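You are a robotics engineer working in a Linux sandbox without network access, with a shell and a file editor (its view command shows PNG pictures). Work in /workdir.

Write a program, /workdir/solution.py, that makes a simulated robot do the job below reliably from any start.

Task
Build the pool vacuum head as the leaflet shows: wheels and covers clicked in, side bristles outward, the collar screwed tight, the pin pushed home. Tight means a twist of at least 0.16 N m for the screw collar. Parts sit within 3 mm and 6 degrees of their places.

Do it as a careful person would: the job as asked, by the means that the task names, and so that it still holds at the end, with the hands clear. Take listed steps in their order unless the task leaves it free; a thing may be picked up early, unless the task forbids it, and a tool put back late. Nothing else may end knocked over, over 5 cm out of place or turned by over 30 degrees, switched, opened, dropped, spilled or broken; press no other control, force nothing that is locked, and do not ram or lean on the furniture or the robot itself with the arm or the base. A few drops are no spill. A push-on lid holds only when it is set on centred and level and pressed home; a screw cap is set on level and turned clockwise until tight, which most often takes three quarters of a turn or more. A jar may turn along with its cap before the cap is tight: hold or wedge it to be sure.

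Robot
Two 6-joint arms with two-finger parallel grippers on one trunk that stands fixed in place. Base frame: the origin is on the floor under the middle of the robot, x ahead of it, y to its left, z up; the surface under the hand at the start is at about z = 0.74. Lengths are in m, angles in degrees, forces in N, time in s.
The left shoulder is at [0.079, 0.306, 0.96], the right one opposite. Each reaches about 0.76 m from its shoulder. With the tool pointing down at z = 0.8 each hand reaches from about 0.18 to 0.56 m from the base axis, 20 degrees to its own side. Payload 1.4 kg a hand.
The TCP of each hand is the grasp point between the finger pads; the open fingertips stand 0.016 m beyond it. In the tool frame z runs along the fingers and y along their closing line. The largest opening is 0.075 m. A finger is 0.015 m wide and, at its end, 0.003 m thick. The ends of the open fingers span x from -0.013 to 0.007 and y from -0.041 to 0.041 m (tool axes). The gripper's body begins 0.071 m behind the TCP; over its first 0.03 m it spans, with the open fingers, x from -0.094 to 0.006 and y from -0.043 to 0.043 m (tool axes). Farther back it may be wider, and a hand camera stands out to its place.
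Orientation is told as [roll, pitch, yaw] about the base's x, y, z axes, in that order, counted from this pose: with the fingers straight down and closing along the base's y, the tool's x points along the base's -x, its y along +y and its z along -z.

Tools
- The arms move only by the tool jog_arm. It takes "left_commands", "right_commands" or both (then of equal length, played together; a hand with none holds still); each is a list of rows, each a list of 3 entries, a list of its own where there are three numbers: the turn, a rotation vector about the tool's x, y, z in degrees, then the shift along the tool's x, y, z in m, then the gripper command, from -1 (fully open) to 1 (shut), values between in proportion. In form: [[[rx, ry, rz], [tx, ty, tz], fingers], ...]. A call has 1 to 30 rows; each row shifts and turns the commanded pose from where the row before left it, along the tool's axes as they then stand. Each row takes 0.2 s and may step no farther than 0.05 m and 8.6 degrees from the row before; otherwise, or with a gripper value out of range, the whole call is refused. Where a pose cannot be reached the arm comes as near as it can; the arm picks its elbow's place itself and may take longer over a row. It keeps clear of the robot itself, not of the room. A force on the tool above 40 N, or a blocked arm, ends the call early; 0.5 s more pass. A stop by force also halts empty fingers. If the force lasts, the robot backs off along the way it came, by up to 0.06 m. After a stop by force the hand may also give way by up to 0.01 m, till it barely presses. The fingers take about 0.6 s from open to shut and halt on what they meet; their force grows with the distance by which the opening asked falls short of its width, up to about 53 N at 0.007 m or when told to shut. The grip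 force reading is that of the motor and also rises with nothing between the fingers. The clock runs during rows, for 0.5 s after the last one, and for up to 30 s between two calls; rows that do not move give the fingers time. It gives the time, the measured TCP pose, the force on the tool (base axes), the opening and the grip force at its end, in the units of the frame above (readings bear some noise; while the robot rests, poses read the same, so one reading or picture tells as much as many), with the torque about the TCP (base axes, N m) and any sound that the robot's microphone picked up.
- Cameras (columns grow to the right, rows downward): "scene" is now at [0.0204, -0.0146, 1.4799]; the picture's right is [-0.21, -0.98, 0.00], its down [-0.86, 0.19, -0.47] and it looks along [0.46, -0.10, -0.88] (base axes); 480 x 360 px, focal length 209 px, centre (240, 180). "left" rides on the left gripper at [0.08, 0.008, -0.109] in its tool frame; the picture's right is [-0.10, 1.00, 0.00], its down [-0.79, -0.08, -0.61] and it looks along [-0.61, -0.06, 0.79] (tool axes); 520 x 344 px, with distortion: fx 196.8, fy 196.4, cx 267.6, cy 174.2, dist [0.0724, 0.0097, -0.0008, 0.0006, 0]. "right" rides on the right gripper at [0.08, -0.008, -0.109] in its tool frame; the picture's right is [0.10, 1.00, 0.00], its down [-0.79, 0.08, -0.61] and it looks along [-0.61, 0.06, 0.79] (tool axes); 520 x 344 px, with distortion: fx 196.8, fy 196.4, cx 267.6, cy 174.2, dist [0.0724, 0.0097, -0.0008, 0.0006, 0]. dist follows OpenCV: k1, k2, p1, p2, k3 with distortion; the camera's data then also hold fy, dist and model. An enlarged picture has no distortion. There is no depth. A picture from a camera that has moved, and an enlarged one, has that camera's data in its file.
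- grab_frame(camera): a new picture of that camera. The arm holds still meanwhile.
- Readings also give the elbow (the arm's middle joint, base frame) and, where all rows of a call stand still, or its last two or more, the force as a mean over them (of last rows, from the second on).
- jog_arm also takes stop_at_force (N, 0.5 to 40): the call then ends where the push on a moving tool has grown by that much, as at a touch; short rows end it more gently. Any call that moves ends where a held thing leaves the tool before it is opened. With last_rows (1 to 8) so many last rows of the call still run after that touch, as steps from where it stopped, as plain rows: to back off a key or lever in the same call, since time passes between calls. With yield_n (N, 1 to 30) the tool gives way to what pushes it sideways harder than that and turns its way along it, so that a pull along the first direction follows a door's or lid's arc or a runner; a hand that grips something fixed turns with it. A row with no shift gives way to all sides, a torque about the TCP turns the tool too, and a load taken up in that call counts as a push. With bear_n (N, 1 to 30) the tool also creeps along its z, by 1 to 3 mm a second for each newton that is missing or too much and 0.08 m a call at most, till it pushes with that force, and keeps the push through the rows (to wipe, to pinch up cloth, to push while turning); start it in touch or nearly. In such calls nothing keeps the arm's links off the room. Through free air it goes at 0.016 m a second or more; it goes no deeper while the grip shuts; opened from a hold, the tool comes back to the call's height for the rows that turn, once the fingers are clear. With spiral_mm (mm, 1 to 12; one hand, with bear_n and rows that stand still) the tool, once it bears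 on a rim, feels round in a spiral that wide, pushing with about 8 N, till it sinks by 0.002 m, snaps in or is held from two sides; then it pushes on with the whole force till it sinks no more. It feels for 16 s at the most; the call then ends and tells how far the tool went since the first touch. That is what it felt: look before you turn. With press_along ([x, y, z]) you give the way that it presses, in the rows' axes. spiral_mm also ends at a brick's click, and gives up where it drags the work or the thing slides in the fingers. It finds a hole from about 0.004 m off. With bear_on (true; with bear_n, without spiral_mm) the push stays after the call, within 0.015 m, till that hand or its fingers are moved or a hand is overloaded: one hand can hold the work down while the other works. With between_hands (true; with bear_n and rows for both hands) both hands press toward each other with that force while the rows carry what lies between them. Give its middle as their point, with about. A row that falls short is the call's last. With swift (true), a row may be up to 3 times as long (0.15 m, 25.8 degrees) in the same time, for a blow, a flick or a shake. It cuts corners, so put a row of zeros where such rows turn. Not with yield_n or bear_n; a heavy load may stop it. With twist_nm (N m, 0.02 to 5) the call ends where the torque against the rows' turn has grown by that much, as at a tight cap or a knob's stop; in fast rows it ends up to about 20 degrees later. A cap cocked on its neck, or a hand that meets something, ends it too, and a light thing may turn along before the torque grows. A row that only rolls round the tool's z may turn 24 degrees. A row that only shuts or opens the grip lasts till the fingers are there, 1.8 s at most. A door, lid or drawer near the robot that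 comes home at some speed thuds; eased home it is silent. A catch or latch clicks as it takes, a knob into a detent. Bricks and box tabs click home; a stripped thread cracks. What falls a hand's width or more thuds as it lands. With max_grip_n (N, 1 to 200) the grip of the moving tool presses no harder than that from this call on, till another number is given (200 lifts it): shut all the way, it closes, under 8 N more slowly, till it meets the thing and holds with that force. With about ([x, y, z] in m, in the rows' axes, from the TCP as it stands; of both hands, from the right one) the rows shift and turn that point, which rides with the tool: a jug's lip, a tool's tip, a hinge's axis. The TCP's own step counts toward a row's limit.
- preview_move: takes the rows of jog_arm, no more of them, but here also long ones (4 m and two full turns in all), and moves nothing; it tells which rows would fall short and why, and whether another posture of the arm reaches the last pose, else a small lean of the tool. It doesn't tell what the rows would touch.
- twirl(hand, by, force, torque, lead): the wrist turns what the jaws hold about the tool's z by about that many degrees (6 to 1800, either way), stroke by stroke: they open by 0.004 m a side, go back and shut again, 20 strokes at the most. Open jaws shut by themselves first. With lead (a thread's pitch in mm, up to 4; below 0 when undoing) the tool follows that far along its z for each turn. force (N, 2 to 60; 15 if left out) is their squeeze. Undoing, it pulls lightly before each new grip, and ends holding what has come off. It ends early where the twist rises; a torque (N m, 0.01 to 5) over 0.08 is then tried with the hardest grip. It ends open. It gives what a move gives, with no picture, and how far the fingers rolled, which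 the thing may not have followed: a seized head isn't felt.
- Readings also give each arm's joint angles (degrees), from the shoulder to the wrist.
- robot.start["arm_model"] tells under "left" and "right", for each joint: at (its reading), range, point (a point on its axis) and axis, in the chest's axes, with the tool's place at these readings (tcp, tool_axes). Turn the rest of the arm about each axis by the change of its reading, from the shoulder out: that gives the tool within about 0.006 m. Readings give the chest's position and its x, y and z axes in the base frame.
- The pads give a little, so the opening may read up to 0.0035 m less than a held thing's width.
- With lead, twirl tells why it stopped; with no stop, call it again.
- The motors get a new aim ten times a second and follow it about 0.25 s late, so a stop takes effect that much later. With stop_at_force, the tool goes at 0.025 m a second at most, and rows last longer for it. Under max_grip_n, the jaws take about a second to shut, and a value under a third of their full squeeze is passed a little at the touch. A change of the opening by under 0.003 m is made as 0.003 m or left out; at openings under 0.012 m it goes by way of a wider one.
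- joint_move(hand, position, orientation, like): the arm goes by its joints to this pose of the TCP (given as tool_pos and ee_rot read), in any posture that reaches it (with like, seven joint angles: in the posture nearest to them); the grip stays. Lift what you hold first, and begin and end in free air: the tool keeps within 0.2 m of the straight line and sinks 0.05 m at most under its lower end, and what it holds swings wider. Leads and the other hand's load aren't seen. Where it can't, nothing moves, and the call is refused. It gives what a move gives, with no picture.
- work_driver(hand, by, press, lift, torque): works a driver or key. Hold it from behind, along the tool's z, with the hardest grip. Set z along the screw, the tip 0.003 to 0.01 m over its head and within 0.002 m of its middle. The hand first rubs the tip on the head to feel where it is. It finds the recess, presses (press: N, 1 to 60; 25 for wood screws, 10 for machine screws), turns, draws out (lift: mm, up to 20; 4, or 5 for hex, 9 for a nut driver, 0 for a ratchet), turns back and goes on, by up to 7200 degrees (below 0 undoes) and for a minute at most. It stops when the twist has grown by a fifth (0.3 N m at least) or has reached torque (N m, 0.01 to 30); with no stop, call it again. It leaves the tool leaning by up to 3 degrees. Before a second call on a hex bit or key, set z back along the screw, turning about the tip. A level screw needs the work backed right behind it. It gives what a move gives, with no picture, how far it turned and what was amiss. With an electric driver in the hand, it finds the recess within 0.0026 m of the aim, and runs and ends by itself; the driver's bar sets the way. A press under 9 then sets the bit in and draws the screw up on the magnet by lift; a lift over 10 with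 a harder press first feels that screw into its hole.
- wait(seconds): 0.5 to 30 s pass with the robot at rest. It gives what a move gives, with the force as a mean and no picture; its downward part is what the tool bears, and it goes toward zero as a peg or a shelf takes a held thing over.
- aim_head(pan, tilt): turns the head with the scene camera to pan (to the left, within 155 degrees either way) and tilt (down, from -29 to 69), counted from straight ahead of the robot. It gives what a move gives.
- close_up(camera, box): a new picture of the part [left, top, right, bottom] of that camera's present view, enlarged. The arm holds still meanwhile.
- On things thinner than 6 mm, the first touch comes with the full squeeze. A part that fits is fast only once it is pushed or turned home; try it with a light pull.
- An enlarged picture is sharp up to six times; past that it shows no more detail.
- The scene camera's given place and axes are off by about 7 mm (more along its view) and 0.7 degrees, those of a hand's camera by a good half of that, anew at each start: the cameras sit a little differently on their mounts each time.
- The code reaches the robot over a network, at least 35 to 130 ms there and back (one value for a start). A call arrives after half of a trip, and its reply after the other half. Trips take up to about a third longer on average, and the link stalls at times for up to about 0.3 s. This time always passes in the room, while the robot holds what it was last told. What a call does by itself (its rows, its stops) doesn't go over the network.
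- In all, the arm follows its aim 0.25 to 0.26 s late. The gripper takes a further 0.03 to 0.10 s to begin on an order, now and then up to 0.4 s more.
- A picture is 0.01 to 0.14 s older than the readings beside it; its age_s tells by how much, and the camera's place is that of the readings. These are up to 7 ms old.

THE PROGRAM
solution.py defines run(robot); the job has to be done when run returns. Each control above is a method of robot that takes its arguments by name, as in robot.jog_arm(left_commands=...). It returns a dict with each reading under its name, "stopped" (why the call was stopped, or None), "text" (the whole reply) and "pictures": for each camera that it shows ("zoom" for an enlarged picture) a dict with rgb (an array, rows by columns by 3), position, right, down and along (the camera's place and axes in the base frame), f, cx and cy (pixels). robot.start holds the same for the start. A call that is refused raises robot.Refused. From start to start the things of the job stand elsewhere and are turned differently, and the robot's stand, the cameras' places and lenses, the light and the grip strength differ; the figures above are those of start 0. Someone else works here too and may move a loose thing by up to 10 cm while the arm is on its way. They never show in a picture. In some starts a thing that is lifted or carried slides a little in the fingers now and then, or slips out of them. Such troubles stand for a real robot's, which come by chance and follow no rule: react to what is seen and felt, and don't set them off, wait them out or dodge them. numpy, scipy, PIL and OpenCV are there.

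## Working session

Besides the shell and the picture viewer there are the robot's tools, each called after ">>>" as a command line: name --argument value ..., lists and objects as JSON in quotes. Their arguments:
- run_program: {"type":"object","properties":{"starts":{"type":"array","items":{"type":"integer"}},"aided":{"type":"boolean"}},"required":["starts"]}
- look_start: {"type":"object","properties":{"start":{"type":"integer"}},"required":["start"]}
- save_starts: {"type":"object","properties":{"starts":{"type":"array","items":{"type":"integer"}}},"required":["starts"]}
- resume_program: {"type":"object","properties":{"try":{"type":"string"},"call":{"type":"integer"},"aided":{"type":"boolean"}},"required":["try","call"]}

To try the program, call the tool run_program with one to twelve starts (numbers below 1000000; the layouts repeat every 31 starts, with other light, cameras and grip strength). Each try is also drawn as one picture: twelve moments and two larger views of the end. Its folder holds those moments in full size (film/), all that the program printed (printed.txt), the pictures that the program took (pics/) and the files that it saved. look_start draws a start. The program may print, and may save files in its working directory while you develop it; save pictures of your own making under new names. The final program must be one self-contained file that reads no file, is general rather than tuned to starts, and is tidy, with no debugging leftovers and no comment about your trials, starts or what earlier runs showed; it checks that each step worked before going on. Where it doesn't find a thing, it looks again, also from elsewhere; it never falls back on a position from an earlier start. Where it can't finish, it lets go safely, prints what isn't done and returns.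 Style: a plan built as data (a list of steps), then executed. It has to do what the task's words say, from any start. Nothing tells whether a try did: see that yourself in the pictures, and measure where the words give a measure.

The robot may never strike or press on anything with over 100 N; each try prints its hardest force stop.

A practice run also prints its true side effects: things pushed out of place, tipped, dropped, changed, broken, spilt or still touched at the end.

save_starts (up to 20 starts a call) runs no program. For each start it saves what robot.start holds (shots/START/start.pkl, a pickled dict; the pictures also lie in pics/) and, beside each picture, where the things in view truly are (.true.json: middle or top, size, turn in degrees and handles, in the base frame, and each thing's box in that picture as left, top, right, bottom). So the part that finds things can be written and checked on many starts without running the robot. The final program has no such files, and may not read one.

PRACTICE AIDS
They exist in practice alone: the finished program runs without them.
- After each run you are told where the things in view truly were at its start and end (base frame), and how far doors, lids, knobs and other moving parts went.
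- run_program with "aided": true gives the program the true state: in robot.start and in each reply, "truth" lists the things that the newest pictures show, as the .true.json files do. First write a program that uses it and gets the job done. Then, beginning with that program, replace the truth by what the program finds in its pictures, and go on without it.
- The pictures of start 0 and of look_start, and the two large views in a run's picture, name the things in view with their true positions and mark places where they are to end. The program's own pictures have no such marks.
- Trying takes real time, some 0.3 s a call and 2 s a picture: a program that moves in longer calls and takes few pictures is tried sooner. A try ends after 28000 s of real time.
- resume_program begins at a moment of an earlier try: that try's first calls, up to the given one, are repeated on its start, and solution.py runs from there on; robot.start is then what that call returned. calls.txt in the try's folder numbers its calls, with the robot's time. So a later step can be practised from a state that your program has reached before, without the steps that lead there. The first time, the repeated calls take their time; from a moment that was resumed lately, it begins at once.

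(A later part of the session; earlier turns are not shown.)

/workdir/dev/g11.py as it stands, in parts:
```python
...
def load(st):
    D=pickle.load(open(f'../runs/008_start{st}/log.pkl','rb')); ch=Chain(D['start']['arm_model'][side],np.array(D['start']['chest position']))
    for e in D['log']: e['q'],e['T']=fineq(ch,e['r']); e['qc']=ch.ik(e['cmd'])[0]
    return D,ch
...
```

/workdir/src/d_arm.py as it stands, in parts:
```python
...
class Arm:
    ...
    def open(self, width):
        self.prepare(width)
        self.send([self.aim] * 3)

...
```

```bash
cd /workdir; cat src/g_job.py
```

```text
# ---------------------------------------------------------------- the work

class Worker:
    """Moves one arm at a time, and knows what it holds."""

    def __init__(self, robot):
        self.robot, self.bench = robot, Bench(robot)
        self.arms = [Arm(robot, 'left'), Arm(robot, 'right')]
        self.arm, self.kind, self.hold, self.clarity = None, None, None, 0.0

    # -- getting about

    def hand(self):
        """The hand and what it holds, as they hide things from its camera."""
        return [(hand_shape(self.arm.opening), self.arm.T)] + ([(self.kind.shape, self.held())] if self.hold else [])

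    def held(self):
        return self.arm.T @ inv(self.hold.tool)

    def carry(self, kind, hold=None):
        self.kind, self.hold, self.clarity = kind, hold, 0.0
        self.bench.carried, self.arm.load = kind, kind.weight if kind else 0.0

    def travel(self, goal):
        """Goes up, over all that is in the way, and down to the goal."""
        arm = self.arm
        load = apply(inv(self.hold.tool), cloud(self.kind.shape, 12 * MM)) if self.hold else np.zeros((0, 3))
        start, via, end = way_over(arm, goal, Relief(self.bench.airspace()), load)
        if norm(offset(arm.T, arm.calibration.pose(start))[:3]) > 5 * MM:
            arm.line(arm.calibration.pose(start))
        arm.follow([via, end], 5 * DEG)
        if norm(offset(arm.calibration.pose(end), goal)[:3]) > 5 * MM:
            arm.line(goal)

    def park(self):
        if self.arm:
            self.travel(self.arm.calibration.pose(PARKED))

    def use(self, arm):
        if arm is not self.arm:
            self.park()
            self.arm = arm
        arm.resume()

    def trim(self, T, tolerance, tries=5):
        """Brings the fingertips to their place in T by small turns of the shoulder and the wrist."""
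        for _ in range(tries):
            turns, misses = self.arm.corrections(T, FINGERTIPS, [1, 3, 4, 5])
            note('trim', misses * 1e3)  # DEV
            if misses.max() < tolerance:
                return
            self.arm.nudge(turns, misses > 0.7 * tolerance)

    # -- getting ready

    def clear_view(self):
        for arm in self.arms:
            arm.resume()
            raised = arm.calibration.joints(shifted(arm.T, UP * max(0, 1.0 - arm.T[2, 3])))
            arm.follow([raised, np.r_[-60 * DEG, PARKED[1:]], PARKED], 6 * DEG)

    def survey(self):
        self.park()
        self.bench.overview()

    def find_fingers(self):
        """Corrects the camera's place on the hand by the outline of the fingers."""
        arm, fits = self.arm, []
        for width in (0.025, 0.055):
            arm.open(width)
            pic, fingers = arm.picture(apply(arm.T, np.array([0, 0, -5 * MM])), 2.7), finger_shape(arm.opening)
            pic.T, along = arm.mount, arm.mount[:3, 2]
            pic.maps['dark'] = ramp(pic.image.max(2), 84, 43)
            starts = search(fingers, 'dark', [pose(along * d * MM) for d in (-5, 0, 5)], pic, (), 0.012, along)
            T, quality = max((fit(fingers, T, [pic], belief(4, 0.4), (), (3, 2, 1, 0.5), pose()) for _, T in starts),
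                             key=lambda f: f[1])
            dev_fit('fingers', arm.side, quality, T, pic, fingers, ())  # DEV
            if quality > 0.5:
                fits.append(offset(pose(), T))
        arm.open(WIDEST)
        if fits:
            arm.mount = inv(moved(pose(), np.mean(fits, 0))) @ arm.mount
        return bool(fits)

    def calibrate(self, arm):
        """Learns where the tool truly is from views of the deck in many postures."""
        self.use(arm)
        relief, deck = Relief(self.bench.airspace()), self.bench.deck
        side = np.sign(arm.chain.root[1])
        points = [apply(deck, np.array([0, y * side, 0])) for y in (0.11, 0.02, -0.06)]
        fingers_found, tried = False, []
        for _ in range(16):
            close = len(arm.calibration.views) >= 3
            distances = np.array((0.22, 0.27) if close else (0.27, 0.33)) + 0.08 * self.bench.missing(FORK)
            found = [viewpoints(arm, p, distances, relief, 0.03 if close else 0.06) for p in points]
            tools, q = (np.concatenate(x) for x in zip(*found))
            gaps = [np.linalg.norm((q - other) * [1.5, 1.5, 1, 1, 1.5, 0.5], axis=1) for other in tried]
            best = np.min(gaps, 0).argmax() if tried else reach_cost(arm, tools, [0 * UP]).argmin()
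            tried.append(q[best])
            self.travel(tools[best])
            fingers_found = fingers_found or self.find_fingers()
            pics = [arm.picture(), arm.picture(apply(arm.T, np.array([0.01, 0, 0.09])), 1.8)]
            T, quality = self.bench.sight_deck(pics, self.hand(), 0.025 if close else 0.055)
            note('calib', '%.2f' % quality, offset(arm.T, deck @ inv(T) @ arm.T) / np.repeat([MM, DEG], 3))  # DEV
            if fingers_found and quality > 0.38:
                arm.calibration.learn(arm.q, arm.strain, deck @ inv(T) @ arm.T)
            if len(arm.calibration.views) >= 10:
                return
        if len(arm.calibration.views) < 5:
            raise Trouble('the hand camera does not make out the deck')

    # -- looking for parts

    def unseen(self):
        return [kind for kind in PARTS if self.bench.missing(kind) > 0]

    def look_around(self, point):
        self.bench.survey(self.arm.picture(), self.hand(), 0.17, around=pose(point))

    def sweep(self):
        """Looks over the table with the hands' cameras till all parts are found, first behind the tall things."""
        bench = self.bench
        eye = np.array(self.robot.start['pictures']['scene']['position'])
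        shadows = [t.T[:3, 3] + 0.07 * unit((t.T[:3, 3] - eye) * [1, 1, 0]) for t in bench.loose if t.kind is FORK]
        places = [bench.middle + [x, y, 0] for x, y in (
            (0.17, -0.2), (0.17, -0.42), (-0.08, -0.48), (-0.08, -0.26), (0.17, 0.0),
            (0.17, 0.2), (0.17, 0.42), (-0.08, 0.48), (-0.08, 0.26), (-0.12, 0.0))]
        for point in shadows + places:
            if not self.unseen():
                return
            point, relief, options = np.r_[point[:2], TABLE], Relief(bench.airspace()), []
            for arm in self.arms[:] if not self.hold else [self.arm]:
                tools = viewpoints(arm, point, (0.28, 0.34), relief)[0]
                slant = 1 + unit([-0.42, 0, 0.9]) @ tools[:, 2, :3].T
                options += zip(slant * 8 + reach_cost(arm, tools, [0 * UP]) / 2 + (arm is not self.arm), [arm] * 999, tools)
            if options:
                _, arm, tool = min(options, key=lambda o: o[0])
                self.use(arm)
                self.travel(tool)
                self.look_around(point)
                note('sweep', point, [k.name for k in self.unseen()])  # DEV

    # -- taking a part

    def take(self, route):
        kind, bench = route.kind, self.bench
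        things = [t for t in bench.loose if t.kind is kind]
        if not things:
            raise Lost(f'no {kind.name} is in sight')
        thing, near = route.choose(things), None
        for _ in range(4):
            cost, arm, hold, tool = route.pick(thing, near)
            if not np.isfinite(cost):
                raise Trouble(f'the {kind.name} is out of reach')
            above = shifted(tool, UP * max(0.04, kind.top(thing.T) + 0.045 - tool[2, 3]))
            if near and arm is near[0] and apart(tool, near[1]) < 0.03 and angle(tool[:3, :3].T @ near[1][:3, :3]) < 0.35:
                break
            self.use(arm)
            arm.prepare(WIDEST)
            self.travel(above)
            self.inspect(thing, True)
            near = arm, tool
        note('take', kind.name, arm.side, '%.1f' % cost, 'at', thing.T[:3, 3] * 1e3, 'w', hold.width, 'q', arm.calibration.joints(tool) / DEG)  # DEV
        grasp = inv(thing.T) @ tool
        arm.prepare(hold.width + 18 * MM)
        arm.line(shifted(tool, UP * (above[2, 3] - tool[2, 3] - 0.02)))
        self.inspect(thing)
        arm.line(thing.T @ grasp)
        self.inspect(thing)
        self.trim(thing.T @ grasp, kind.aim * MM)
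        arm.shut(kind.squeeze)
        note('grip', arm.opening * 1e3, hold.width * 1e3, arm.reply[arm.side + '_grasp_force'])  # DEV
        if not -4.5 * MM < arm.opening - hold.width < 2.5 * MM:
            arm.open(hold.width + 18 * MM)
            raise Trouble(f'the fingers did not shut on the {kind.name} as they should')
        bench.loose.remove(thing)
        twin = min((thing.T @ pose(R=S) for S in kind.same), key=lambda T: angle((inv(T @ hold.tool) @ tool)[:3, :3]))
        grasp = inv(twin) @ arm.T
        self.carry(kind, replace(hold, tool=grasp @ pose([0, apply(inv(grasp) @ hold.tool, FINGERTIPS)[1], 0])))
        arm.line(shifted(arm.T, UP * 0.025))
        self.sight_held()

    def inspect(self, thing, rough=False):
        if not self.bench.inspect(self.arm, thing, rough):
            self.bench.loose.remove(thing)
            self.bench.mistaken.append((thing.kind, thing.T))
            raise Lost(f'the {thing.kind.name} is not where it was')

    def check_grip(self):
        if self.hold and self.arm.opening < self.hold.width - 6 * MM:
            name = self.kind.name
            self.carry(None)
            raise Lost(f'the {name} has slipped out of the fingers')

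    def sight_held(self, pic=None, others=()):
        """Measures how the part sits in the fingers, and looks farther if it seems to have slid."""
        self.check_grip()
        kind, arm, T = self.kind, self.arm, self.held()
        pic = pic or arm.picture(T[:3, 3], kind.zoom)
        others, info = self.hand()[:1] + list(others), belief((2, 1, 2), (1.5, 4, 1.5), arm.T[:3, :3])
        best = measure(kind.shape, T, [pic], info, others)
        if best[1] < max(0.3, 0.8 * self.clarity):
            tips = arm.T @ pose(FINGERTIPS)
            for turn in (0, -7, 7, -15, 15, -25, 25):
                starts = [tips @ pose([x, 0, z], ry(turn * DEG)) @ inv(tips) @ T
                          for x, z in grid([0, -5, 5], [0, -5, 5, 10]) * MM]
                start = Outline(kind.shape, starts[0], [pic], others).best(starts, info, 2.5, 1)[0]
                found = fit(kind.shape, start, [pic], info, others, (1.5, 0.6))
                best = found if found[1] > best[1] + 0.06 else best
        dev_fit('held', kind.name, best[1], best[0], pic, kind.shape, others)  # DEV
        d = offset(inv(arm.T) @ T, inv(arm.T) @ best[0]) / np.repeat([MM, DEG], 3)  # DEV
        if abs(d).max() > 1 or not self.clarity or best[1] < 0.8 * self.clarity: note('held', '%.2f' % best[1], d, 'w %.1f' % (arm.opening * 1e3))  # DEV
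        self.hold, self.clarity = replace(self.hold, tool=inv(best[0]) @ arm.T), best[1]

    def let_go(self):
        arm, width = self.arm, self.hold.width
        self.carry(None)
        arm.relax()
        arm.open(width + 14 * MM)
        arm.rise(0.04)

    def set_down(self, tool):
        arm, kind = self.arm, self.kind
        part = tool @ inv(self.hold.tool)
        self.travel(shifted(tool, UP * 0.018))
        self.sight_held()
        arm.line(shifted(part @ self.hold.tool, -UP * 2 * MM), learn=False)
        self.bench.loose.append(Thing(kind, kind.settled(self.held())))
        self.let_go()

    # -- at the deck

    def sight_seat(self, reach=6 * MM):
        """Measures the deck, and the held part, in the same pictures; gives the enlarged one."""
        self.check_grip()
        arm, bench = self.arm, self.bench
        close = (self.held()[:3, 3], self.kind.zoom) if self.hold else (apply(arm.T, np.array([0, 0, 0.03])), 1.9)
        pics = [arm.picture(), arm.picture(*close)]
        T, quality = bench.sight_deck(pics, self.hand(), reach)
        if quality < 0.36:
            T, quality = max((T, quality), bench.sight_deck(pics, self.hand(), 0.055), key=lambda f: f[1])
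        d = offset(bench.deck, T) / np.repeat([MM, DEG], 3)  # DEV
        if abs(d).max() > 2.5 or quality < 0.4: note('deck', '%.2f' % quality, d)  # DEV
        if quality < 0.28:
            raise Lost('the deck is not where it was')
        bench.deck = T
        if self.hold:
            self.sight_held(pics[1], bench.assembly())
        return pics[1]

    def reach_on_deck(self, arm, tool, width, above=0.03):
        """Takes the empty hand down to a pose in the deck's frame."""
        self.use(arm)
        arm.prepare(width)
        self.travel(shifted(self.bench.deck @ tool, UP * above))
        self.sight_seat(12 * MM)
        arm.line(shifted(self.bench.deck @ tool, UP * 0.012))
        self.sight_seat()
        self.trim(shifted(self.bench.deck @ tool, UP * 0.012), 1.5 * MM)
        arm.line(self.bench.deck @ tool)
        self.sight_seat()

    def misfit(self, part):
        """How a fitted part differs from its place, in mm and degrees along and about the deck's axes."""
        kind, bench, pic = part.kind, self.bench, self.sight_seat(12 * MM)
        T, others = bench.deck @ part.T, self.hand() + bench.assembly(part)
        guided = measure(kind.shape, T, [pic], belief(0.4 + 3 * abs(np.array(kind.inward)), 3, bench.deck[:3, :3]), others)
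        free = measure(kind.shape, T, [pic], belief(6, 6), others)
        T, quality = free if free[1] > guided[1] + 0.12 else guided
        miss = offset(part.T, inv(bench.deck) @ T) / np.repeat([MM, DEG], 3)
        dev_fit('seated', kind.name, quality, T, pic, kind.shape, others, bench.deck @ part.T)  # DEV
        note('SEATED', kind.name, '%.2f %.2f' % (guided[1], free[1]), miss, offset(part.T, inv(bench.deck) @ free[0])[:3] / MM, self.arm.sounds)  # DEV
        return miss if quality > 0.25 else np.full(6, 99.0)

    def tamp(self, part):
        """Presses a part home with the fingertips, harder and harder till it clicks."""
        kind, bench, tip = part.kind, self.bench, np.array([7, 0, 16]) * MM
        top = [0, 0, kind.top(part.T) - part.T[2, 3] + 3 * MM]
        holds = [Pinch(pose(top, rz(h * DEG) @ ry(-a * DEG) @ DOWN) @ pose(-tip), 12 * MM, 0, True)
                 for h in (90, 270) for a in (5, 15, 25, 35)]
        arm, (tool,) = best_hold(self.arms, self.arm, [bench.deck @ pose(part.T[:3, 3])], holds, Relief(bench.obstacles()))
        tool = inv(bench.deck) @ tool
        self.reach_on_deck(arm, shifted(tool, UP * 4 * MM), 12 * MM)
        self.trim(bench.deck @ shifted(tool, UP * 4 * MM), 1.2 * MM)
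        arm.line(bench.deck @ shifted(tool, -UP * 6 * MM), learn=False)
        with suppress(Halted):
            for force in (15, 24, 31, 38, 46)[:5 if kind.clicks else 2]:
                if 'snap' not in arm.sounds:
                    arm.press(-UP * force, tip)
                    note('tamp', force, np.array(arm.reply[arm.side + '_wrist_force']), (apply(inv(bench.deck) @ arm.T, tip) - apply(tool, tip)) / MM)  # DEV
        arm.relax()
        arm.rise(0.04)

    def heard(self, sound):
        return any(sound in arm.sounds for arm in self.arms)

    def hush(self):
        for arm in self.arms:
            arm.sounds = ''


class Seating:
    """Brings the held part into its seat. Distances before the seat are in mm."""
    SEARCH = np.array([(0, 0), (1, 0), (-1, 0), (0, 1), (0, -1), (2, 0), (-2, 0), (1, 1), (-1, -1), (0, 0)]) * 1.1 * MM

    def __init__(self, worker, seat, tool):
        self.worker, self.arm, self.kind, self.bench = worker, worker.arm, worker.kind, worker.bench
        self.inward, self.aside = np.array(self.kind.inward, float), np.zeros(3)
        self.seated = pose(seat[:3, 3], (inv(self.bench.deck) @ tool @ inv(worker.hold.tool))[:3, :3])
        self.nose = self.inward @ self.seated[:3, :3] * self.kind.nose * MM
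        self.upright = self.kind.inward[2] < 0

    def goal(self, before):
        return self.bench.deck @ shifted(self.seated, self.aside - self.inward * before * MM) @ self.worker.hold.tool

    def way(self):
        return self.bench.deck[:3, :3] @ self.inward

    def tip(self):
        return apply(inv(self.worker.hold.tool), self.nose)

    def look(self):
        """How far the part's nose is before the seat."""
        self.worker.sight_seat()
        miss = (apply(inv(self.bench.deck) @ self.worker.held(), self.nose) - apply(self.seated, self.nose)) / MM
        note('standing', miss, rotvec((inv(self.bench.deck) @ self.worker.held() @ inv(self.seated))[:3, :3]) / DEG)  # DEV
        return -miss @ self.inward

    def approach(self):
        """Sights the seat from over the whole assembly, then goes to where a stroke leads into the first gate."""
        kind, gate = self.kind, self.kind.gates[0]
        hover = self.goal(gate + 8)
        bottom = kind.bottom(hover @ inv(self.worker.hold.tool))
        self.worker.travel(shifted(hover, UP * max(0.008, self.bench.top() + 0.012 - bottom)))
        self.worker.sight_seat(12 * MM)
        if self.upright:
            q = self.arm.calibration.joints(self.goal(gate - 1))
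            q[1] += 9 * MM / self.arm.chain.jacobian(q, self.tip())[2, 1]
            self.arm.line(self.arm.calibration.pose(q))
        else:
            self.arm.line(self.goal(gate + 8))

    def line_up(self):
        """Turns the wrist till the next stroke leads into the gate."""
        joints = [1] * self.upright + [3, 4] + [5] * bool(self.kind.period)
        for _ in range(8):
            self.look()
            turns, misses = self.arm.corrections(self.goal(self.kind.gates[0] - 1), self.tip(), joints,
                                                 self.way() * (not self.upright))
            note('align', misses[3:] * 1e3)  # DEV
            if misses[3:].max() < self.kind.slack * MM:
                return
            self.arm.nudge(turns, (misses > 0.75 * self.kind.slack * MM) & (np.arange(6) > 2))

    def stroke(self, before):
        """Goes in or out; up and down by the shoulder alone, which keeps the line best."""
        if self.upright:
            shoulder = np.arange(6) == 1
            turn = self.arm.corrections(self.goal(before), self.tip(), [1, 3, 4])[0]
            self.arm.follow(self.arm.q + shoulder * turn, moving=shoulder, learn=False)
        else:
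            self.arm.line(self.goal(before), learn=False)

    def enter(self):
        """Gets the nose through the first gate. Where it stands on the rim, that tells how the camera misjudged
        its distance, which the next try makes up for."""
        gate = self.kind.gates[0]
        for search_step in self.SEARCH:
            self.line_up()
            self.stroke(gate - 9)
            before = self.look()
            if before < gate - 2.5:
                self.aside = np.zeros(3)
                return
            ray = unit((self.worker.held() - self.arm.T @ self.arm.mount)[:3, 3]) @ self.bench.deck[:3, :3]
            slant = ray / (ray @ self.inward) - self.inward
            farther = np.clip(before - gate - np.clip(before - gate, -1.5, 0.3), -3, 3)
            self.aside = search_step @ [unit(slant), np.cross(unit(slant), self.inward)] - slant * farther * MM
            note('BLOCKED', '%.1f' % (before - gate), self.aside * 1e3)  # DEV
            self.stroke(gate + 10)
        raise Trouble(f'the {self.kind.name} does not go in')

    def advance(self):
        """Takes the part on from gate to gate, and wiggles it where it catches. Gives what is left to go."""
        for stop in [gate - 6 for gate in self.kind.gates[1:]] + [self.kind.short]:
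            for _ in range(4):
                self.arm.line(self.goal(stop), learn=False)
                before = self.look()
                if before < stop + 4:
                    break
                note('WIGGLE')  # DEV
                self.arm.press(self.way() * 3, self.tip(), self.way() * 4 * MM, 3)
                self.arm.wiggle()
            else:
                raise Trouble(f'the {self.kind.name} is stuck on its way in')
        return before - stop

    def run(self):
        self.approach()
        self.enter()
        left = self.advance()
        for force in self.kind.pushes:
            if not (self.kind.clicks and self.worker.heard('snap')):
                self.arm.press(self.way() * force, self.tip(), self.way() * max(0, left) * MM)
                note('press', force, np.array(self.arm.reply[self.arm.side + '_wrist_force']))  # DEV
            left = 0
        part = Thing(self.kind, self.seated)
        self.bench.fitted.append(part)
        self.worker.let_go()
        return part
```

```bash
cd /workdir; cat src/h_steps.py dev/hooks.py dev/main2.py tools/build.py tools/lg.sh dev/mock.py dev/lib2.py
```

```text
# ---------------------------------------------------------------- the steps

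class Job(Worker):
    def get_ready(self):
        if self.bench.deck is None:
            self.clear_view()
        self.survey()
        note('missing', [k.name for k in self.unseen()])  # DEV
        for arm in self.arms[::-1]:
            if len(arm.calibration.views) < 5:
                self.calibrate(arm)
        self.sweep()

    def free_seat(self, kind):
        """Of the seats that are still empty, the one farthest from the parts."""
        bench = self.bench
        middle = np.mean([t.T for t in bench.loose if t.kind is kind] or [bench.deck], 0)
        seats = [S for S in kind.seats if not any(t.kind is kind and apart(t.T, S) < 0.01 for t in bench.fitted)]
        return max(seats, key=lambda S: apart(bench.deck @ S, middle))

    def mount(self, kind):
        """Brings one part of that kind to a seat, and makes sure that it sits in it."""
        seat, afresh = self.free_seat(kind), bool(self.hold)
        route = Route(self.bench, self.arms, kind, seat)
        for _ in range(6):
            if not self.hold:
                self.take(route)
            tool, at_seat = route.place(self.arm, self.hold, afresh)
            note('place', at_seat, tool[:3, 3] * 1e3, 'q', self.arm.calibration.joints(tool) / DEG)  # DEV
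            if at_seat:
                self.hush()
                return self.settle(Seating(self, seat, tool).run())
            self.set_down(tool)
            afresh = False
        raise Trouble(f'the {kind.name} could not be brought to its seat')

    def settle(self, part):
        kind = part.kind
        for _ in range(3):
            miss = self.misfit(part)
            high = -miss[:3] @ kind.inward
            if kind.clicks and not self.heard('snap') or kind is BRUSH and high > 2:
                self.tamp(part)
            else:
                return
        raise Trouble(f'the {kind.name} does not go home')

    def screw_collar(self):
        bench, collar = self.bench, self.bench.fitted[-1]
        poses = [bench.deck @ pose(collar.T[:3, 3] + UP * 2 * MM, rz(a * DEG)) for a in range(90, -91, -10)]
        arm, tools = best_hold(self.arms, self.arm, poses, COLLAR.pinches, Relief(bench.obstacles(collar)), 7)
        tools, width = inv(bench.deck) @ tools, COLLAR.pinches[0].width + 11 * MM
        self.reach_on_deck(arm, tools[0], width)
        for stroke in range(16):
            self.trim(bench.deck @ tools[0], 2 * MM, 3)
            arm.shut(30)
            q0 = arm.T  # DEV
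            try:
                arm.follow([arm.calibration.joints(bench.deck @ shifted(T, -UP * 3 * MM)) for T in tools[1:]], 2.5 * DEG,
                           learn=False, twist_nm=0.3)
            except Halted as halt:
                note('halted', halt)  # DEV
            note('stroke', stroke, 'w %.1f' % (arm.opening * 1e3), offset(q0, arm.T) / np.repeat([MM, DEG], 3), np.round(arm.reply[arm.side + '_moment'], 2).tolist(), np.array(arm.reply[arm.side + '_wrist_force']))  # DEV
            rest = angle((inv(bench.deck @ tools[-1]) @ arm.T)[:3, :3])
            arm.relax()
            arm.open(width)
            self.misfit(collar)
            if rest > 10 * DEG:
                break
            arm.follow([arm.calibration.joints(bench.deck @ T) for T in tools[-2::-1]])
        arm.rise(0.04)

    def push_pin(self):
        bench, pin = self.bench, self.bench.fitted[-1]
        out = max(0, -self.misfit(pin)[1])
        grip = pinches((54, -4.5 - out / 2, 36), 61, [0], [39])[0].tool
        arm = min(self.arms, key=lambda arm: reach_cost(arm, (bench.deck @ grip)[None], [0 * UP])[0] + (arm is not self.arm))
        self.hush()
        self.reach_on_deck(arm, grip, WIDEST, 0.04)
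        self.trim(bench.deck @ grip, 1.5 * MM)
        note('squeeze at', offset(grip, inv(bench.deck) @ arm.T) / np.repeat([MM, DEG], 3), np.array(arm.reply[arm.side + '_wrist_force']))  # DEV
        for force in (6, 12, 20, 30, 50):
            arm.shut(force)
            note('squeeze', force, 'w %.1f' % (arm.opening * 1e3), arm.reply[arm.side + '_grasp_force'])  # DEV
        arm.open(WIDEST)
        arm.rise(0.04)
        self.misfit(pin)

    def recover(self, trouble):
        """Gets the hand clear after a step has failed, and finds again what is lost."""
        lost = isinstance(trouble, Lost)
        if self.arm:
            try:
                self.check_grip()
            except Lost:
                lost = True
            if not self.hold:
                self.arm.open(max(self.arm.opening, 0.03))
            self.arm.rise(max(0.01, min(0.06, TABLE + 0.16 - self.arm.T[2, 3])))
        if lost and self.bench.deck is not None:
            self.survey()
            self.sweep()

    def attempt(self, action, *arguments):
        """Does a step, in several tries if need be; gives what is amiss if none succeeds."""
        trouble = None
        for _ in range(5):
            try:
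                if trouble:
                    self.recover(trouble)
                return action(self, *arguments)
            except (Trouble, self.robot.Refused) as error:
                trouble = error
                note('TROUBLE', repr(error))  # DEV
        return trouble


def plan():
    steps = [('find the parts and calibrate the arms', Job.get_ready)]
    for kind in PARTS:
        count = len(kind.seats)
        steps += [(f'fit the {kind.name}' + f' no. {i + 1}' * (count > 1), Job.mount, kind) for i in range(count)]
        steps += [('screw the collar tight', Job.screw_collar)] * (kind is COLLAR)
    return steps + [('push the pin home', Job.push_pin), ('take the hands clear', Job.park)]


import pickle, time, traceback, os
np.set_printoptions(precision=1, suppress=True, linewidth=220)
DEV = dict(moves=[], fits=[], decks=[], t=0, n=0, keys=set(), log=None, calls=0)
def note(*a):
    if DEV['log'] is None: DEV['log'] = open('log.txt', 'w')
    print('%4d %5.0f' % (DEV['calls'], DEV['t']), *a, file=DEV['log'], flush=True)
def dev_reply(arm, r):
    DEV['t'] = r['time']
    new = set(r) - DEV['keys']; DEV['keys'] |= set(r)
    if new and len(new) < 6: note('KEYS', {k: str(r[k])[:150] for k in new})
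    if r.get('stopped'): note('STOPPED', r['stopped'], '|', r['text'][:300].replace('\n', ' '))
def dev_move(arm, path, way, peak):
    DEV['moves'].append(dict(t=DEV['t'], side=arm.side, q0=path[0], goal=path[-1], q=arm.q, aim=peak, way=way, load=arm.load))
def dev_pic(pic): return dict(jpg=cv2.imencode('.jpg', pic.rgb, [1, 95])[1], f=pic.f, c=pic.centre, cam=pic.T, d=pic.distance)
def dev_deck(bench, pics, hand, reach):
    w = DEV['w']; K = {id(k.shape): k.name for k in PARTS}
    DEV['decks'].append(dict(n=DEV['n'] + 1, t=DEV['t'], pics=[dev_pic(p) for p in pics], tool=hand[0][1], w=w.arm.opening, held=[(K[id(s)], T) for s, T in hand[1:]], reach=reach, deck=bench.deck, side=w.arm.side,
                             fitted=[(t.kind.name, t.T) for t in bench.fitted], q=w.arm.q, strain=w.arm.strain, mount=w.arm.mount, load=w.arm.load))
def dev_fit(stage, name, q, T, pic=None, shape=None, others=(), extra=None):
    if pic is None: return
    DEV['n'] += 1; os.makedirs('ov', exist_ok=True); im = pic.rgb.copy()
    for p in visible(shape, T, pic, others, 6)[1]: cv2.circle(im, tuple(np.round(p * 16).astype(int)), 8, (255, 0, 0), -1, cv2.LINE_AA, 4)
    cv2.putText(im, '%d %s %s %s' % (DEV['n'], stage, name, np.round(q, 2).tolist()), (3, 14), 0, .5, (0, 255, 0), 1)
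    cv2.imwrite('ov/%03d_%s_%s.jpg' % (DEV['n'], stage, name), im[..., ::-1])
    if stage != 'deck': note('   fit', DEV['n'], stage, name, np.round(q, 2).tolist(), T[:3, 3] * 1e3)
    if stage in ('inspect', 'held', 'seated'):
        DEV['fits'].append(dict(n=DEV['n'], stage=stage, name=name, q=q, T=T, jpg=cv2.imencode('.jpg', pic.rgb, [1, 93])[1], f=pic.f, c=pic.centre, cam=pic.T, tool=others[0][1], w=DEV['w'].arm.opening, deck=DEV['w'].bench.deck, extra=extra))
class Counting:
    def __init__(s, robot): s.r = robot; s.start = robot.start; s.Refused = robot.Refused
    def __getattr__(s, k):
        def f(**kw):
            DEV['calls'] += 1
            return getattr(s.r, k)(**kw)
        return f
def dev_state(w, name, step):
    S = dict(calls=DEV['calls'], step=step, arms=[{k: getattr(a, k) for k in ('aim', 'q', 'mount', 'fingers', 'load', 'opening', 'strain')} | dict(cal=a.calibration.values, views=a.calibration.views, fr=(a.friction.terms, a.friction.spread)) for a in w.arms],
             arm=w.arm and w.arm.side, deck=w.bench.deck, middle=w.bench.middle, loose=[(t.kind.name, t.T) for t in w.bench.loose], fitted=[(t.kind.name, t.T) for t in w.bench.fitted],
             start={k: v for k, v in DEV['start'].items() if k not in ('pictures', 'text', 'truth')} | dict(pictures={k: dict(v, rgb=v['rgb'].shape) for k, v in DEV['start']['pictures'].items()}))
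    os.makedirs('state', exist_ok=True); pickle.dump(S, open('state/%s.pkl' % name, 'wb')); note('STATE', name)
def dev_restore(robot, S):
    now = robot.start; st = S['start']; robot.start = DEV['start'] = dict(st, pictures={k: dict(v, rgb=np.zeros(v['rgb'], np.uint8)) for k, v in st['pictures'].items()})
    w = DEV['w'] = Job(robot); K = {k.name: k for k in PARTS + [TRAY, STAND]}
    for a, s in zip(w.arms, S['arms']):
        for k in ('aim', 'q', 'mount', 'fingers', 'load', 'opening', 'strain'): setattr(a, k, s[k])
        a.calibration.use(s['cal']); a.calibration.views = s['views']; a.friction.terms, a.friction.spread = s['fr']
        if a.side == S['arm']: w.arm = a
    b = w.bench; b.deck, b.middle = S['deck'], S['middle']; b.loose = [Thing(K[n], T) for n, T in S['loose']]; b.fitted = [Thing(K[n], T) for n, T in S['fitted']]
    DEV['calls'] = S['calls']; w.step = S['step']
    return w
def dev_save():
    pickle.dump(dict(moves=DEV['moves'], fits=DEV['fits'], decks=DEV['decks']), open('data.pkl', 'wb'))
def dev_run(robot, first=0, last=99, state=None):
    robot = Counting(robot); DEV['start'] = robot.start
    w = DEV['w'] = dev_restore(robot, state) if state else Job(robot)
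    try:
        for i, (name, *step) in enumerate(plan()):
            if i < (state['step'] + 1 if state else first) and (state or i) or i > last: continue
            trouble = w.attempt(*step)
            if trouble: print('FAILED', name, repr(trouble)); break
            dev_state(w, '%02d' % i, i)
    except Exception as e:
        note(traceback.format_exc()); print(repr(e))
    dev_save()
def run(robot):
    dev_run(robot, state=globals().get('STATE'))
"""build.py [main file] [state.pkl]: development build; build.py final: the clean one."""
import sys,glob,os,base64,re
os.chdir('/workdir')
src=''.join(open(f).read() for f in sorted(glob.glob('src/*.py')))
if sys.argv[1]=='final':
    src=''.join(l for l in src.splitlines(True) if not l.rstrip().endswith('# DEV'))
else:
    src+=open('dev/hooks.py').read()
    if len(sys.argv)>2: src+='STATE = pickle.loads(__import__("base64").b64decode(%r))\n'%base64.b64encode(open(sys.argv[2],'rb').read())
    src+=open(sys.argv[1]).read()
open('solution.py','w').write(src); compile(src,'solution.py','exec'); print(len(src.splitlines()),'lines')
#!/bin/bash
# lg.sh run from to [pattern to drop]
awk -v a=$2 -v b=$3 '$2>=a && $2<=b' runs/$1/log.txt | grep -vE "${4:- fit }" | sed -E 's/ +/ /g; s/\[ /[/g; s/\. /.0 /g' | cut -c1-150
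"""mock.py layouts...: runs the whole plan on an ideal robot with the vision patched out."""
from lib2 import *
import lib2, traceback
V=os.environ.get('V')
class Mock:
    class Refused(Exception): pass
    def __init__(s,st):
        s.start=pickle.load(open(f'../shots/{st%31}/start.pkl','rb')); s.r={k:v for k,v in s.start.items() if k!='pictures'}; s.r['stopped']=None; s.calls=0; s.t=0
        s.cmd={d:pose(s.r[d+'_tool_pos'],Rotation.from_euler('xyz',s.r[d+'_ee_rot'],degrees=True).as_matrix()@DOWN) for d in ('left','right')}; s.q={}; s.turned=0
    def out(s,d):
        a=s.w.arms[d=='right']; c=a.chain.ik(s.cmd[d])-a.sag(a.q); q=s.q.get(d,c); b=a.friction.lead(np.ones(6),a.chain.levers(q))-a.friction.lead(np.zeros(6),a.chain.levers(q))
        s.q[d]=q=np.clip(q,c-abs(b),c+abs(b)); T=a.chain.fk(q)
        s.r[d+'_tool_pos']=T[:3,3]; s.r[d+'_ee_rot']=Rotation.from_matrix(T[:3,:3]@DOWN).as_euler('xyz',degrees=True)
    def jog_arm(s,left_commands=None,right_commands=None,**o):
        s.calls+=1; r={}
        for d,rows in (('left',left_commands),('right',right_commands)):
            for t,sh,f in rows or ():
                assert norm(t)<=8.6 and norm(sh)<=.05 and abs(f)<=1 and len(rows)<=30
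                s.cmd[d]=s.cmd[d]@pose(sh,rot(np.array(t)*DEG)); s.out(d); s.t+=.2
                s.r[d+'_gripper_width']=(1-f)/2*WIDEST if f<1 else s.width
                if 'twist_nm' in o:
                    s.turned+=abs(t[2])
                    if s.turned>300: return dict(s.r,stopped='twist')
        s.t+=.6
        return dict(s.r)
    def joint_move(s,hand,position,orientation,like):
        s.cmd[hand]=pose(position,Rotation.from_euler('xyz',orientation,degrees=True).as_matrix()@DOWN); s.out(hand); return dict(s.r)
    def close_up(s,camera,box): return dict(pictures=dict(zoom=dict(rgb=np.full((86,130,3),128,np.uint8),f=50,cx=65,cy=43)))
    def wait(s,seconds): return dict(s.r)
lib2.measure=lambda shape,T,*a,**k:(T,.6)
Bench.inspect=lambda *a:True
Bench.sight_deck=lambda s,*a:(s.deck,.5)
Worker.find_fingers=lambda s:True
Calibration.learn=lambda s,*a:s.views.append(a)
Friction.learn=lambda *a:None
_pick=Route.pick; _press=Arm.press; _over=Bench.overview
def pick(s,*a):
    r=_pick(s,*a); R.width=r[2].width; return r
Route.pick=pick
def press(s,force,at,*a):
    aim=s.aim; _press(s,force*.02,at,*a)
    if norm(force)>(30 if len(R.w.bench.fitted)%3==0 else 15): s.sounds+='snap'
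Arm.press=press
if V: lib2.note=lambda *a: print('  ',*a) if a[0] in V.split(',') or V=='all' else None
else: lib2.note=lambda *a: print('   ',*a) if a[0]=='TROUBLE' else None
for st in map(int,sys.argv[1:]):
    D=pickle.load(open(f'../runs/009_start{st}/scene.pkl','rb')); m=mosaic0(D); lib2.mosaic=lambda r: Picture(m,given_pose(m),.85)
    R=Mock(st); w=R.w=Job(R); t0=time.time(); R.width=.05
    def over(s):
        if s.deck is None:
            _over(s)
            for k in PARTS:
                if s.missing(k): s.loose.append(Thing(k,k.lying(rz(1),*(s.middle[:2]+[.22,-.27]))))
    Bench.overview=over
    try:
        for name,*step in plan():
            if V: print(name)
            tr=w.attempt(*step)
            if tr: print(st,'FAILED',name,repr(tr)); break
    except Exception: traceback.print_exc()
    print(st,'calls',R.calls,'time %.0f'%R.t,'cpu %.0f'%(time.time()-t0),flush=True)
import os,pickle,glob,sys,time
_d=os.path.dirname(os.path.abspath(__file__))
for _f in sorted(glob.glob(os.path.join(_d,'../src/*.py'))): exec(compile(open(_f).read(),_f,'exec'))
exec(open(os.path.join(_d,'draw.py')).read())
def dev_reply(*a): pass
dev_move=dev_fit=dev_deck=note=dev_reply
np.set_printoptions(precision=2,suppress=True,linewidth=200)
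def mosaic0(D):
    t=D['tiles']; w=D['wide']; out=[]
    for k,z in enumerate(t):
        x,y=k%4*120,100+k//4*90; a=w['rgb'][y:y+90,x:x+120].astype(np.float32); b=cv2.resize(z['rgb'],(120,90),interpolation=cv2.INTER_AREA).astype(np.float32)
        out.append(np.clip(z['rgb']*np.median((a+5)/(b+5),(0,1)),0,255).astype(np.uint8))
    return dict(t[0],rgb=np.vstack([np.hstack(out[:4]),np.hstack(out[4:])]))
KINDS={k.name:k for k in PARTS+[TRAY,STAND]}
def unpic(p):
    return Picture(dict(rgb=cv2.imdecode(p['jpg'],1),f=p['f'],cx=p['c'][0]+.5,cy=p['c'][1]+.5),p['cam'],p.get('d',.2))
def undeck(d):
    B=Bench(None); B.deck=d['deck'].copy(); B.fitted=[Thing(KINDS[n],T) for n,T in d['fitted']]
    return B,[unpic(p) for p in d['pics']],[(hand_shape(d['w']),d['tool'])]+[(KINDS[n].shape,T) for n,T in d['held']]
def over(pic,shape,T,others,txt='',col=(255,0,0),im=None):
    im=pic.rgb.copy() if im is None else im
    for p in visible(shape,T,pic,others,5)[1]: cv2.circle(im,tuple(np.round(p*16).astype(int)),8,col,-1,cv2.LINE_AA,4)
    cv2.putText(im,txt,(3,14),0,.5,(0,255,0),1); return im
def sheet(ims,cols,f='/workdir/tmp/m.png'):
    ims=list(ims)+[np.zeros_like(ims[0])]*(-len(ims)%cols)
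    cv2.imwrite(f,np.vstack([np.hstack(ims[i:i+cols]) for i in range(0,len(ims),cols)])[...,::-1])
U=np.repeat([MM,DEG],3)
```

```bash
cd /workdir; ls pics tmp | head -100; cat dev/x_nudge.py; nproc; free -g
```

```text
pics:

tmp:
a.png
a.txt
b.png
c.png
cams.pkl
g13_13.pkl
g13_2.pkl
g13_5.pkl
g2.pkl
g3.pkl
g4.pkl
g5.pkl
g6.pkl
h1.pkl
h10.pkl
h11_1.pkl
h11_2.pkl
h3.pkl
m.png
nudges.pkl
o1.txt
o2.txt
p7.pkl
s31.png
s33.png
s34.png
s35.png
s37.png
s38.png
s40.png
s41.png
s43.png
s45.png
s47.png
s49.png
src_012
t13.png
t2.png
t5.png
def run(robot):
    robot = Counting(robot); DEV['start'] = robot.start
    w = DEV['w'] = Worker(robot)
    seed = int(abs(robot.start['head pan, tilt'][0]) * 10); rng = np.random.default_rng(seed)
    arm = w.arms[seed % 2]; arm.resume()
    base = np.array([-10, rng.uniform(16, 27), rng.uniform(66, 78), 0, 90 + rng.uniform(-8, 8), rng.uniform(-90, 90)]) * DEG
    base[3] = (rng.uniform(160, 175)) * DEG - base[1] - base[2]
    arm.follow([base]); note('z', arm.T[:3, 3], arm.q / DEG)
    out = []
    def trial(kind, mask):
        q0 = arm.q.copy(); e = (q0 - base) / DEG
        way = np.where(abs(e) > 2.5, -np.sign(e), rng.choice([-1, 1], 6)) * mask
        rest = np.where(mask, q0, base)
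        band = np.array([0.45, 1.9, 0.9, 1.3, 1.1, 1.0])
        if kind == 'step': s = band + rng.uniform(0, 2.5, 6); prof = [s, s, s]
        if kind == 'ramp': s = band + rng.uniform(2, 4, 6); prof = [s / 3, s * 2 / 3, s, s, s]
        if kind == 'pulse': s = band + rng.uniform(0.5, 3.5, 6); prof = [s, 0 * s, 0 * s]
        if kind == 'cut': s = band + rng.uniform(0.3, 3, 6); prof = [s, s, s - band, s - band]
        if kind == 'ring': s = rng.uniform(0, 1.5, 6); prof = [s + a * band for a in (2.2, 2.2, -1.9, -1.9, 1.7, 1.7, -1.5, -1.5, 1.35, 1.35, -1.2, -1.2, 1.05, 1.05, 0)]
        aims = [rest] + [rest + way * p * DEG for p in prof]
        arm.send(np.where(mask, aims, arm.aim))
        out.append(dict(kind=kind, mask=mask, q0=q0, way=way, s=s, q=arm.q.copy(), aim=arm.aim.copy(), t=DEV['t']))
    wrist = np.array([0, 0, 0, 1, 1, 1]); sh = np.array([0, 1, 0, 0, 0, 0])
    try:
        for kind, n, mask in (('step', 70, wrist), ('pulse', 50, wrist), ('cut', 50, wrist), ('ramp', 40, wrist), ('ring', 20, wrist), ('step', 40, sh), ('pulse', 25, sh), ('cut', 30, sh)):
            arm.resume()
            for _ in range(n): trial(kind, mask)
    except Exception: note(traceback.format_exc())
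    pickle.dump(out, open('nudge.pkl', 'wb'))
2
               total        used        free      shared  buff/cache   available
Mem:               3           0           3           0           0           3
Swap:              0           0           0
```

View /workdir/start0/pics/000_scene.png

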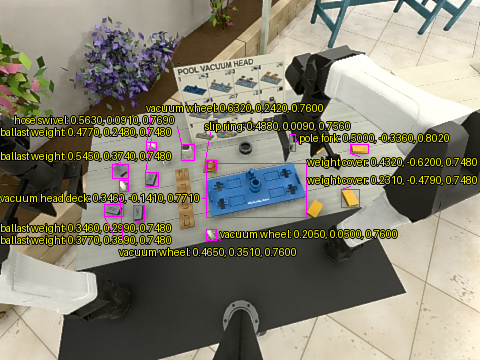

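```bash
cd /workdir; for r in 012_start* 013_start* 014_start*; do :; done; grep -h -c "" /dev/null; for d in runs/01[234]_start*; do grep -H -B3 -A1 "left the tool\|slipped" $d/log.txt | grep -v " fit " | sed -E 's/ +/ /g' | cut -c6-210; done | head -70
```

```text
0
014_start34/log.txt- 403 669 held 0.58 [-1.3 -0.1 0.7 -0.2 -0.3 -0.4] w 29.4
014_start34/log.txt- 403 669 place True [339.2 -25.3 780.7] q [ 50.9 57.2 65.2 59.6 87.7 -37.3]
014_start34/log.txt: 405 676 KEYS {'stopped in row 16 (left hand)': 'the held thing left the tool; the commanded pose is now the measured one'}
014_start34/log.txt: 405 676 STOPPED stopped in row 16 (left hand): the held thing left the tool; the commanded pose is now the measured one | time: 675.8 left_tool_pos: [0.3421, 0.2482, 0.8378] left_ee_ro
014_start34/log.txt: 406 677 TROUBLE Halted('stopped in row 16 (left hand): the held thing left the tool; the commanded pose is now the measured one')
014_start34/log.txt- 424 707 sweep [ 0.5 -0.1 0.7] []

014_start34/log.txt- 637 1020 held 0.52 [-0.8 -0.1 0.7 0.1 -0.7 0.1] w 29.2
014_start34/log.txt- 637 1020 place True [410.5 133.8 784.4] q [ 24.2 39.7 97.1 39.2 72.6 -62.8]
014_start34/log.txt: 638 1024 STOPPED stopped in row 16 (left hand): the held thing left the tool; the commanded pose is now the measured one | time: 1024.4 left_tool_pos: [0.4314, 0.1387, 0.8437] left_ee_
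014_start34/log.txt: 639 1025 TROUBLE Halted('stopped in row 16 (left hand): the held thing left the tool; the commanded pose is now the measured one')
014_start34/log.txt- 653 1037 choose [9.1] True
```

```bash
cd /workdir; ls shots | tr '\n' ' '; ls runs | tr '\n' ' '; python - <<'E'
import json,glob
d=json.load(open(glob.glob('shots/10/pics/*scene*.true.json')[0]))
print(json.dumps(d)[:1500])
E
```

```text
0 1 10 11 12 13 14 15 16 17 18 19 2 3 4 5 6 7 8 9 002_start0 003_start0 004_start13 005_start1 005_start5 005_start6 005_start8 006_start13 006_start2 006_start3 007_start12 007_start2 008_start13 008_start2 008_start5 009_start31 009_start33 009_start34 009_start35 009_start37 009_start38 009_start40 009_start41 009_start43 009_start45 009_start47 009_start49 010_start31 010_start33 011_start31 011_start33 012_start31 012_start33 012_start40 012_start49 013_start31 013_start33 013_start34 013_start35 013_start40 013_start49 014_start31 014_start33 014_start34 014_start35 014_start40 014_start49 015_start31 015_start33 015_start34 015_start40 {"time_s": 0.0, "things": [{"name": "vacuum head deck", "centre": [0.416, -0.141, 0.771], "size": [0.36, 0.15, 0.063], "yaw": -90.0, "tilt": 0, "foot_top_z": [0.74, 0.803], "box": [221, 155, 306, 192]}, {"name": "ballast weight", "centre": [0.443, 0.351, 0.748], "size": [0.054, 0.03, 0.017], "yaw": 84.0, "tilt": 0, "foot_top_z": [0.74, 0.757], "box": [143, 173, 158, 181]}, {"name": "ballast weight", "centre": [0.281, 0.244, 0.748], "size": [0.054, 0.03, 0.017], "yaw": 122.0, "tilt": 0, "foot_top_z": [0.74, 0.757], "box": [164, 203, 180, 217]}, {"name": "ballast weight", "centre": [0.626, 0.325, 0.748], "size": [0.054, 0.03, 0.017], "yaw": -78.0, "tilt": 0, "foot_top_z": [0.74, 0.757], "box": [154, 139, 167, 148]}, {"name": "ballast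 weight", "centre": [0.376, 0.32, 0.748], "size": [0.054, 0.03, 0.017], "yaw": -33.0, "tilt": 0, "foot_top_z": [0.74, 0.757], "box": [149, 183, 163, 197]}, {"name": "side brush", "centre": [0.409, -0.471, 0.752], "size": [0.031, 0.057, 0.025], "yaw": -131.0, "tilt": 0, "foot_top_z": [0.74, 0.765], "box": [328, 163, 340, 176]}, {"name": "side brush", "centre": [0.556, -0.584, 0.752], "size": [0.031, 0.057, 0.025], "yaw": 59.0, "tilt": 0, "foot_top_z": [0.74, 0.765], "box": [343, 136, 354, 149]}, {"name": "slip ring", "centre": [0.571, -0.021, 0.756], "size": [0.043, 0.043, 0.005], "yaw": -90.0, "tilt": 0, "foot_top_z": [0.754, 0.759]}, {"name": "hose swivel", "centre": [0.513, -0.068, 0.769], "size": [0.043, 0.043, 0.059], "yaw": -96.0, "tilt": 0, "f
```

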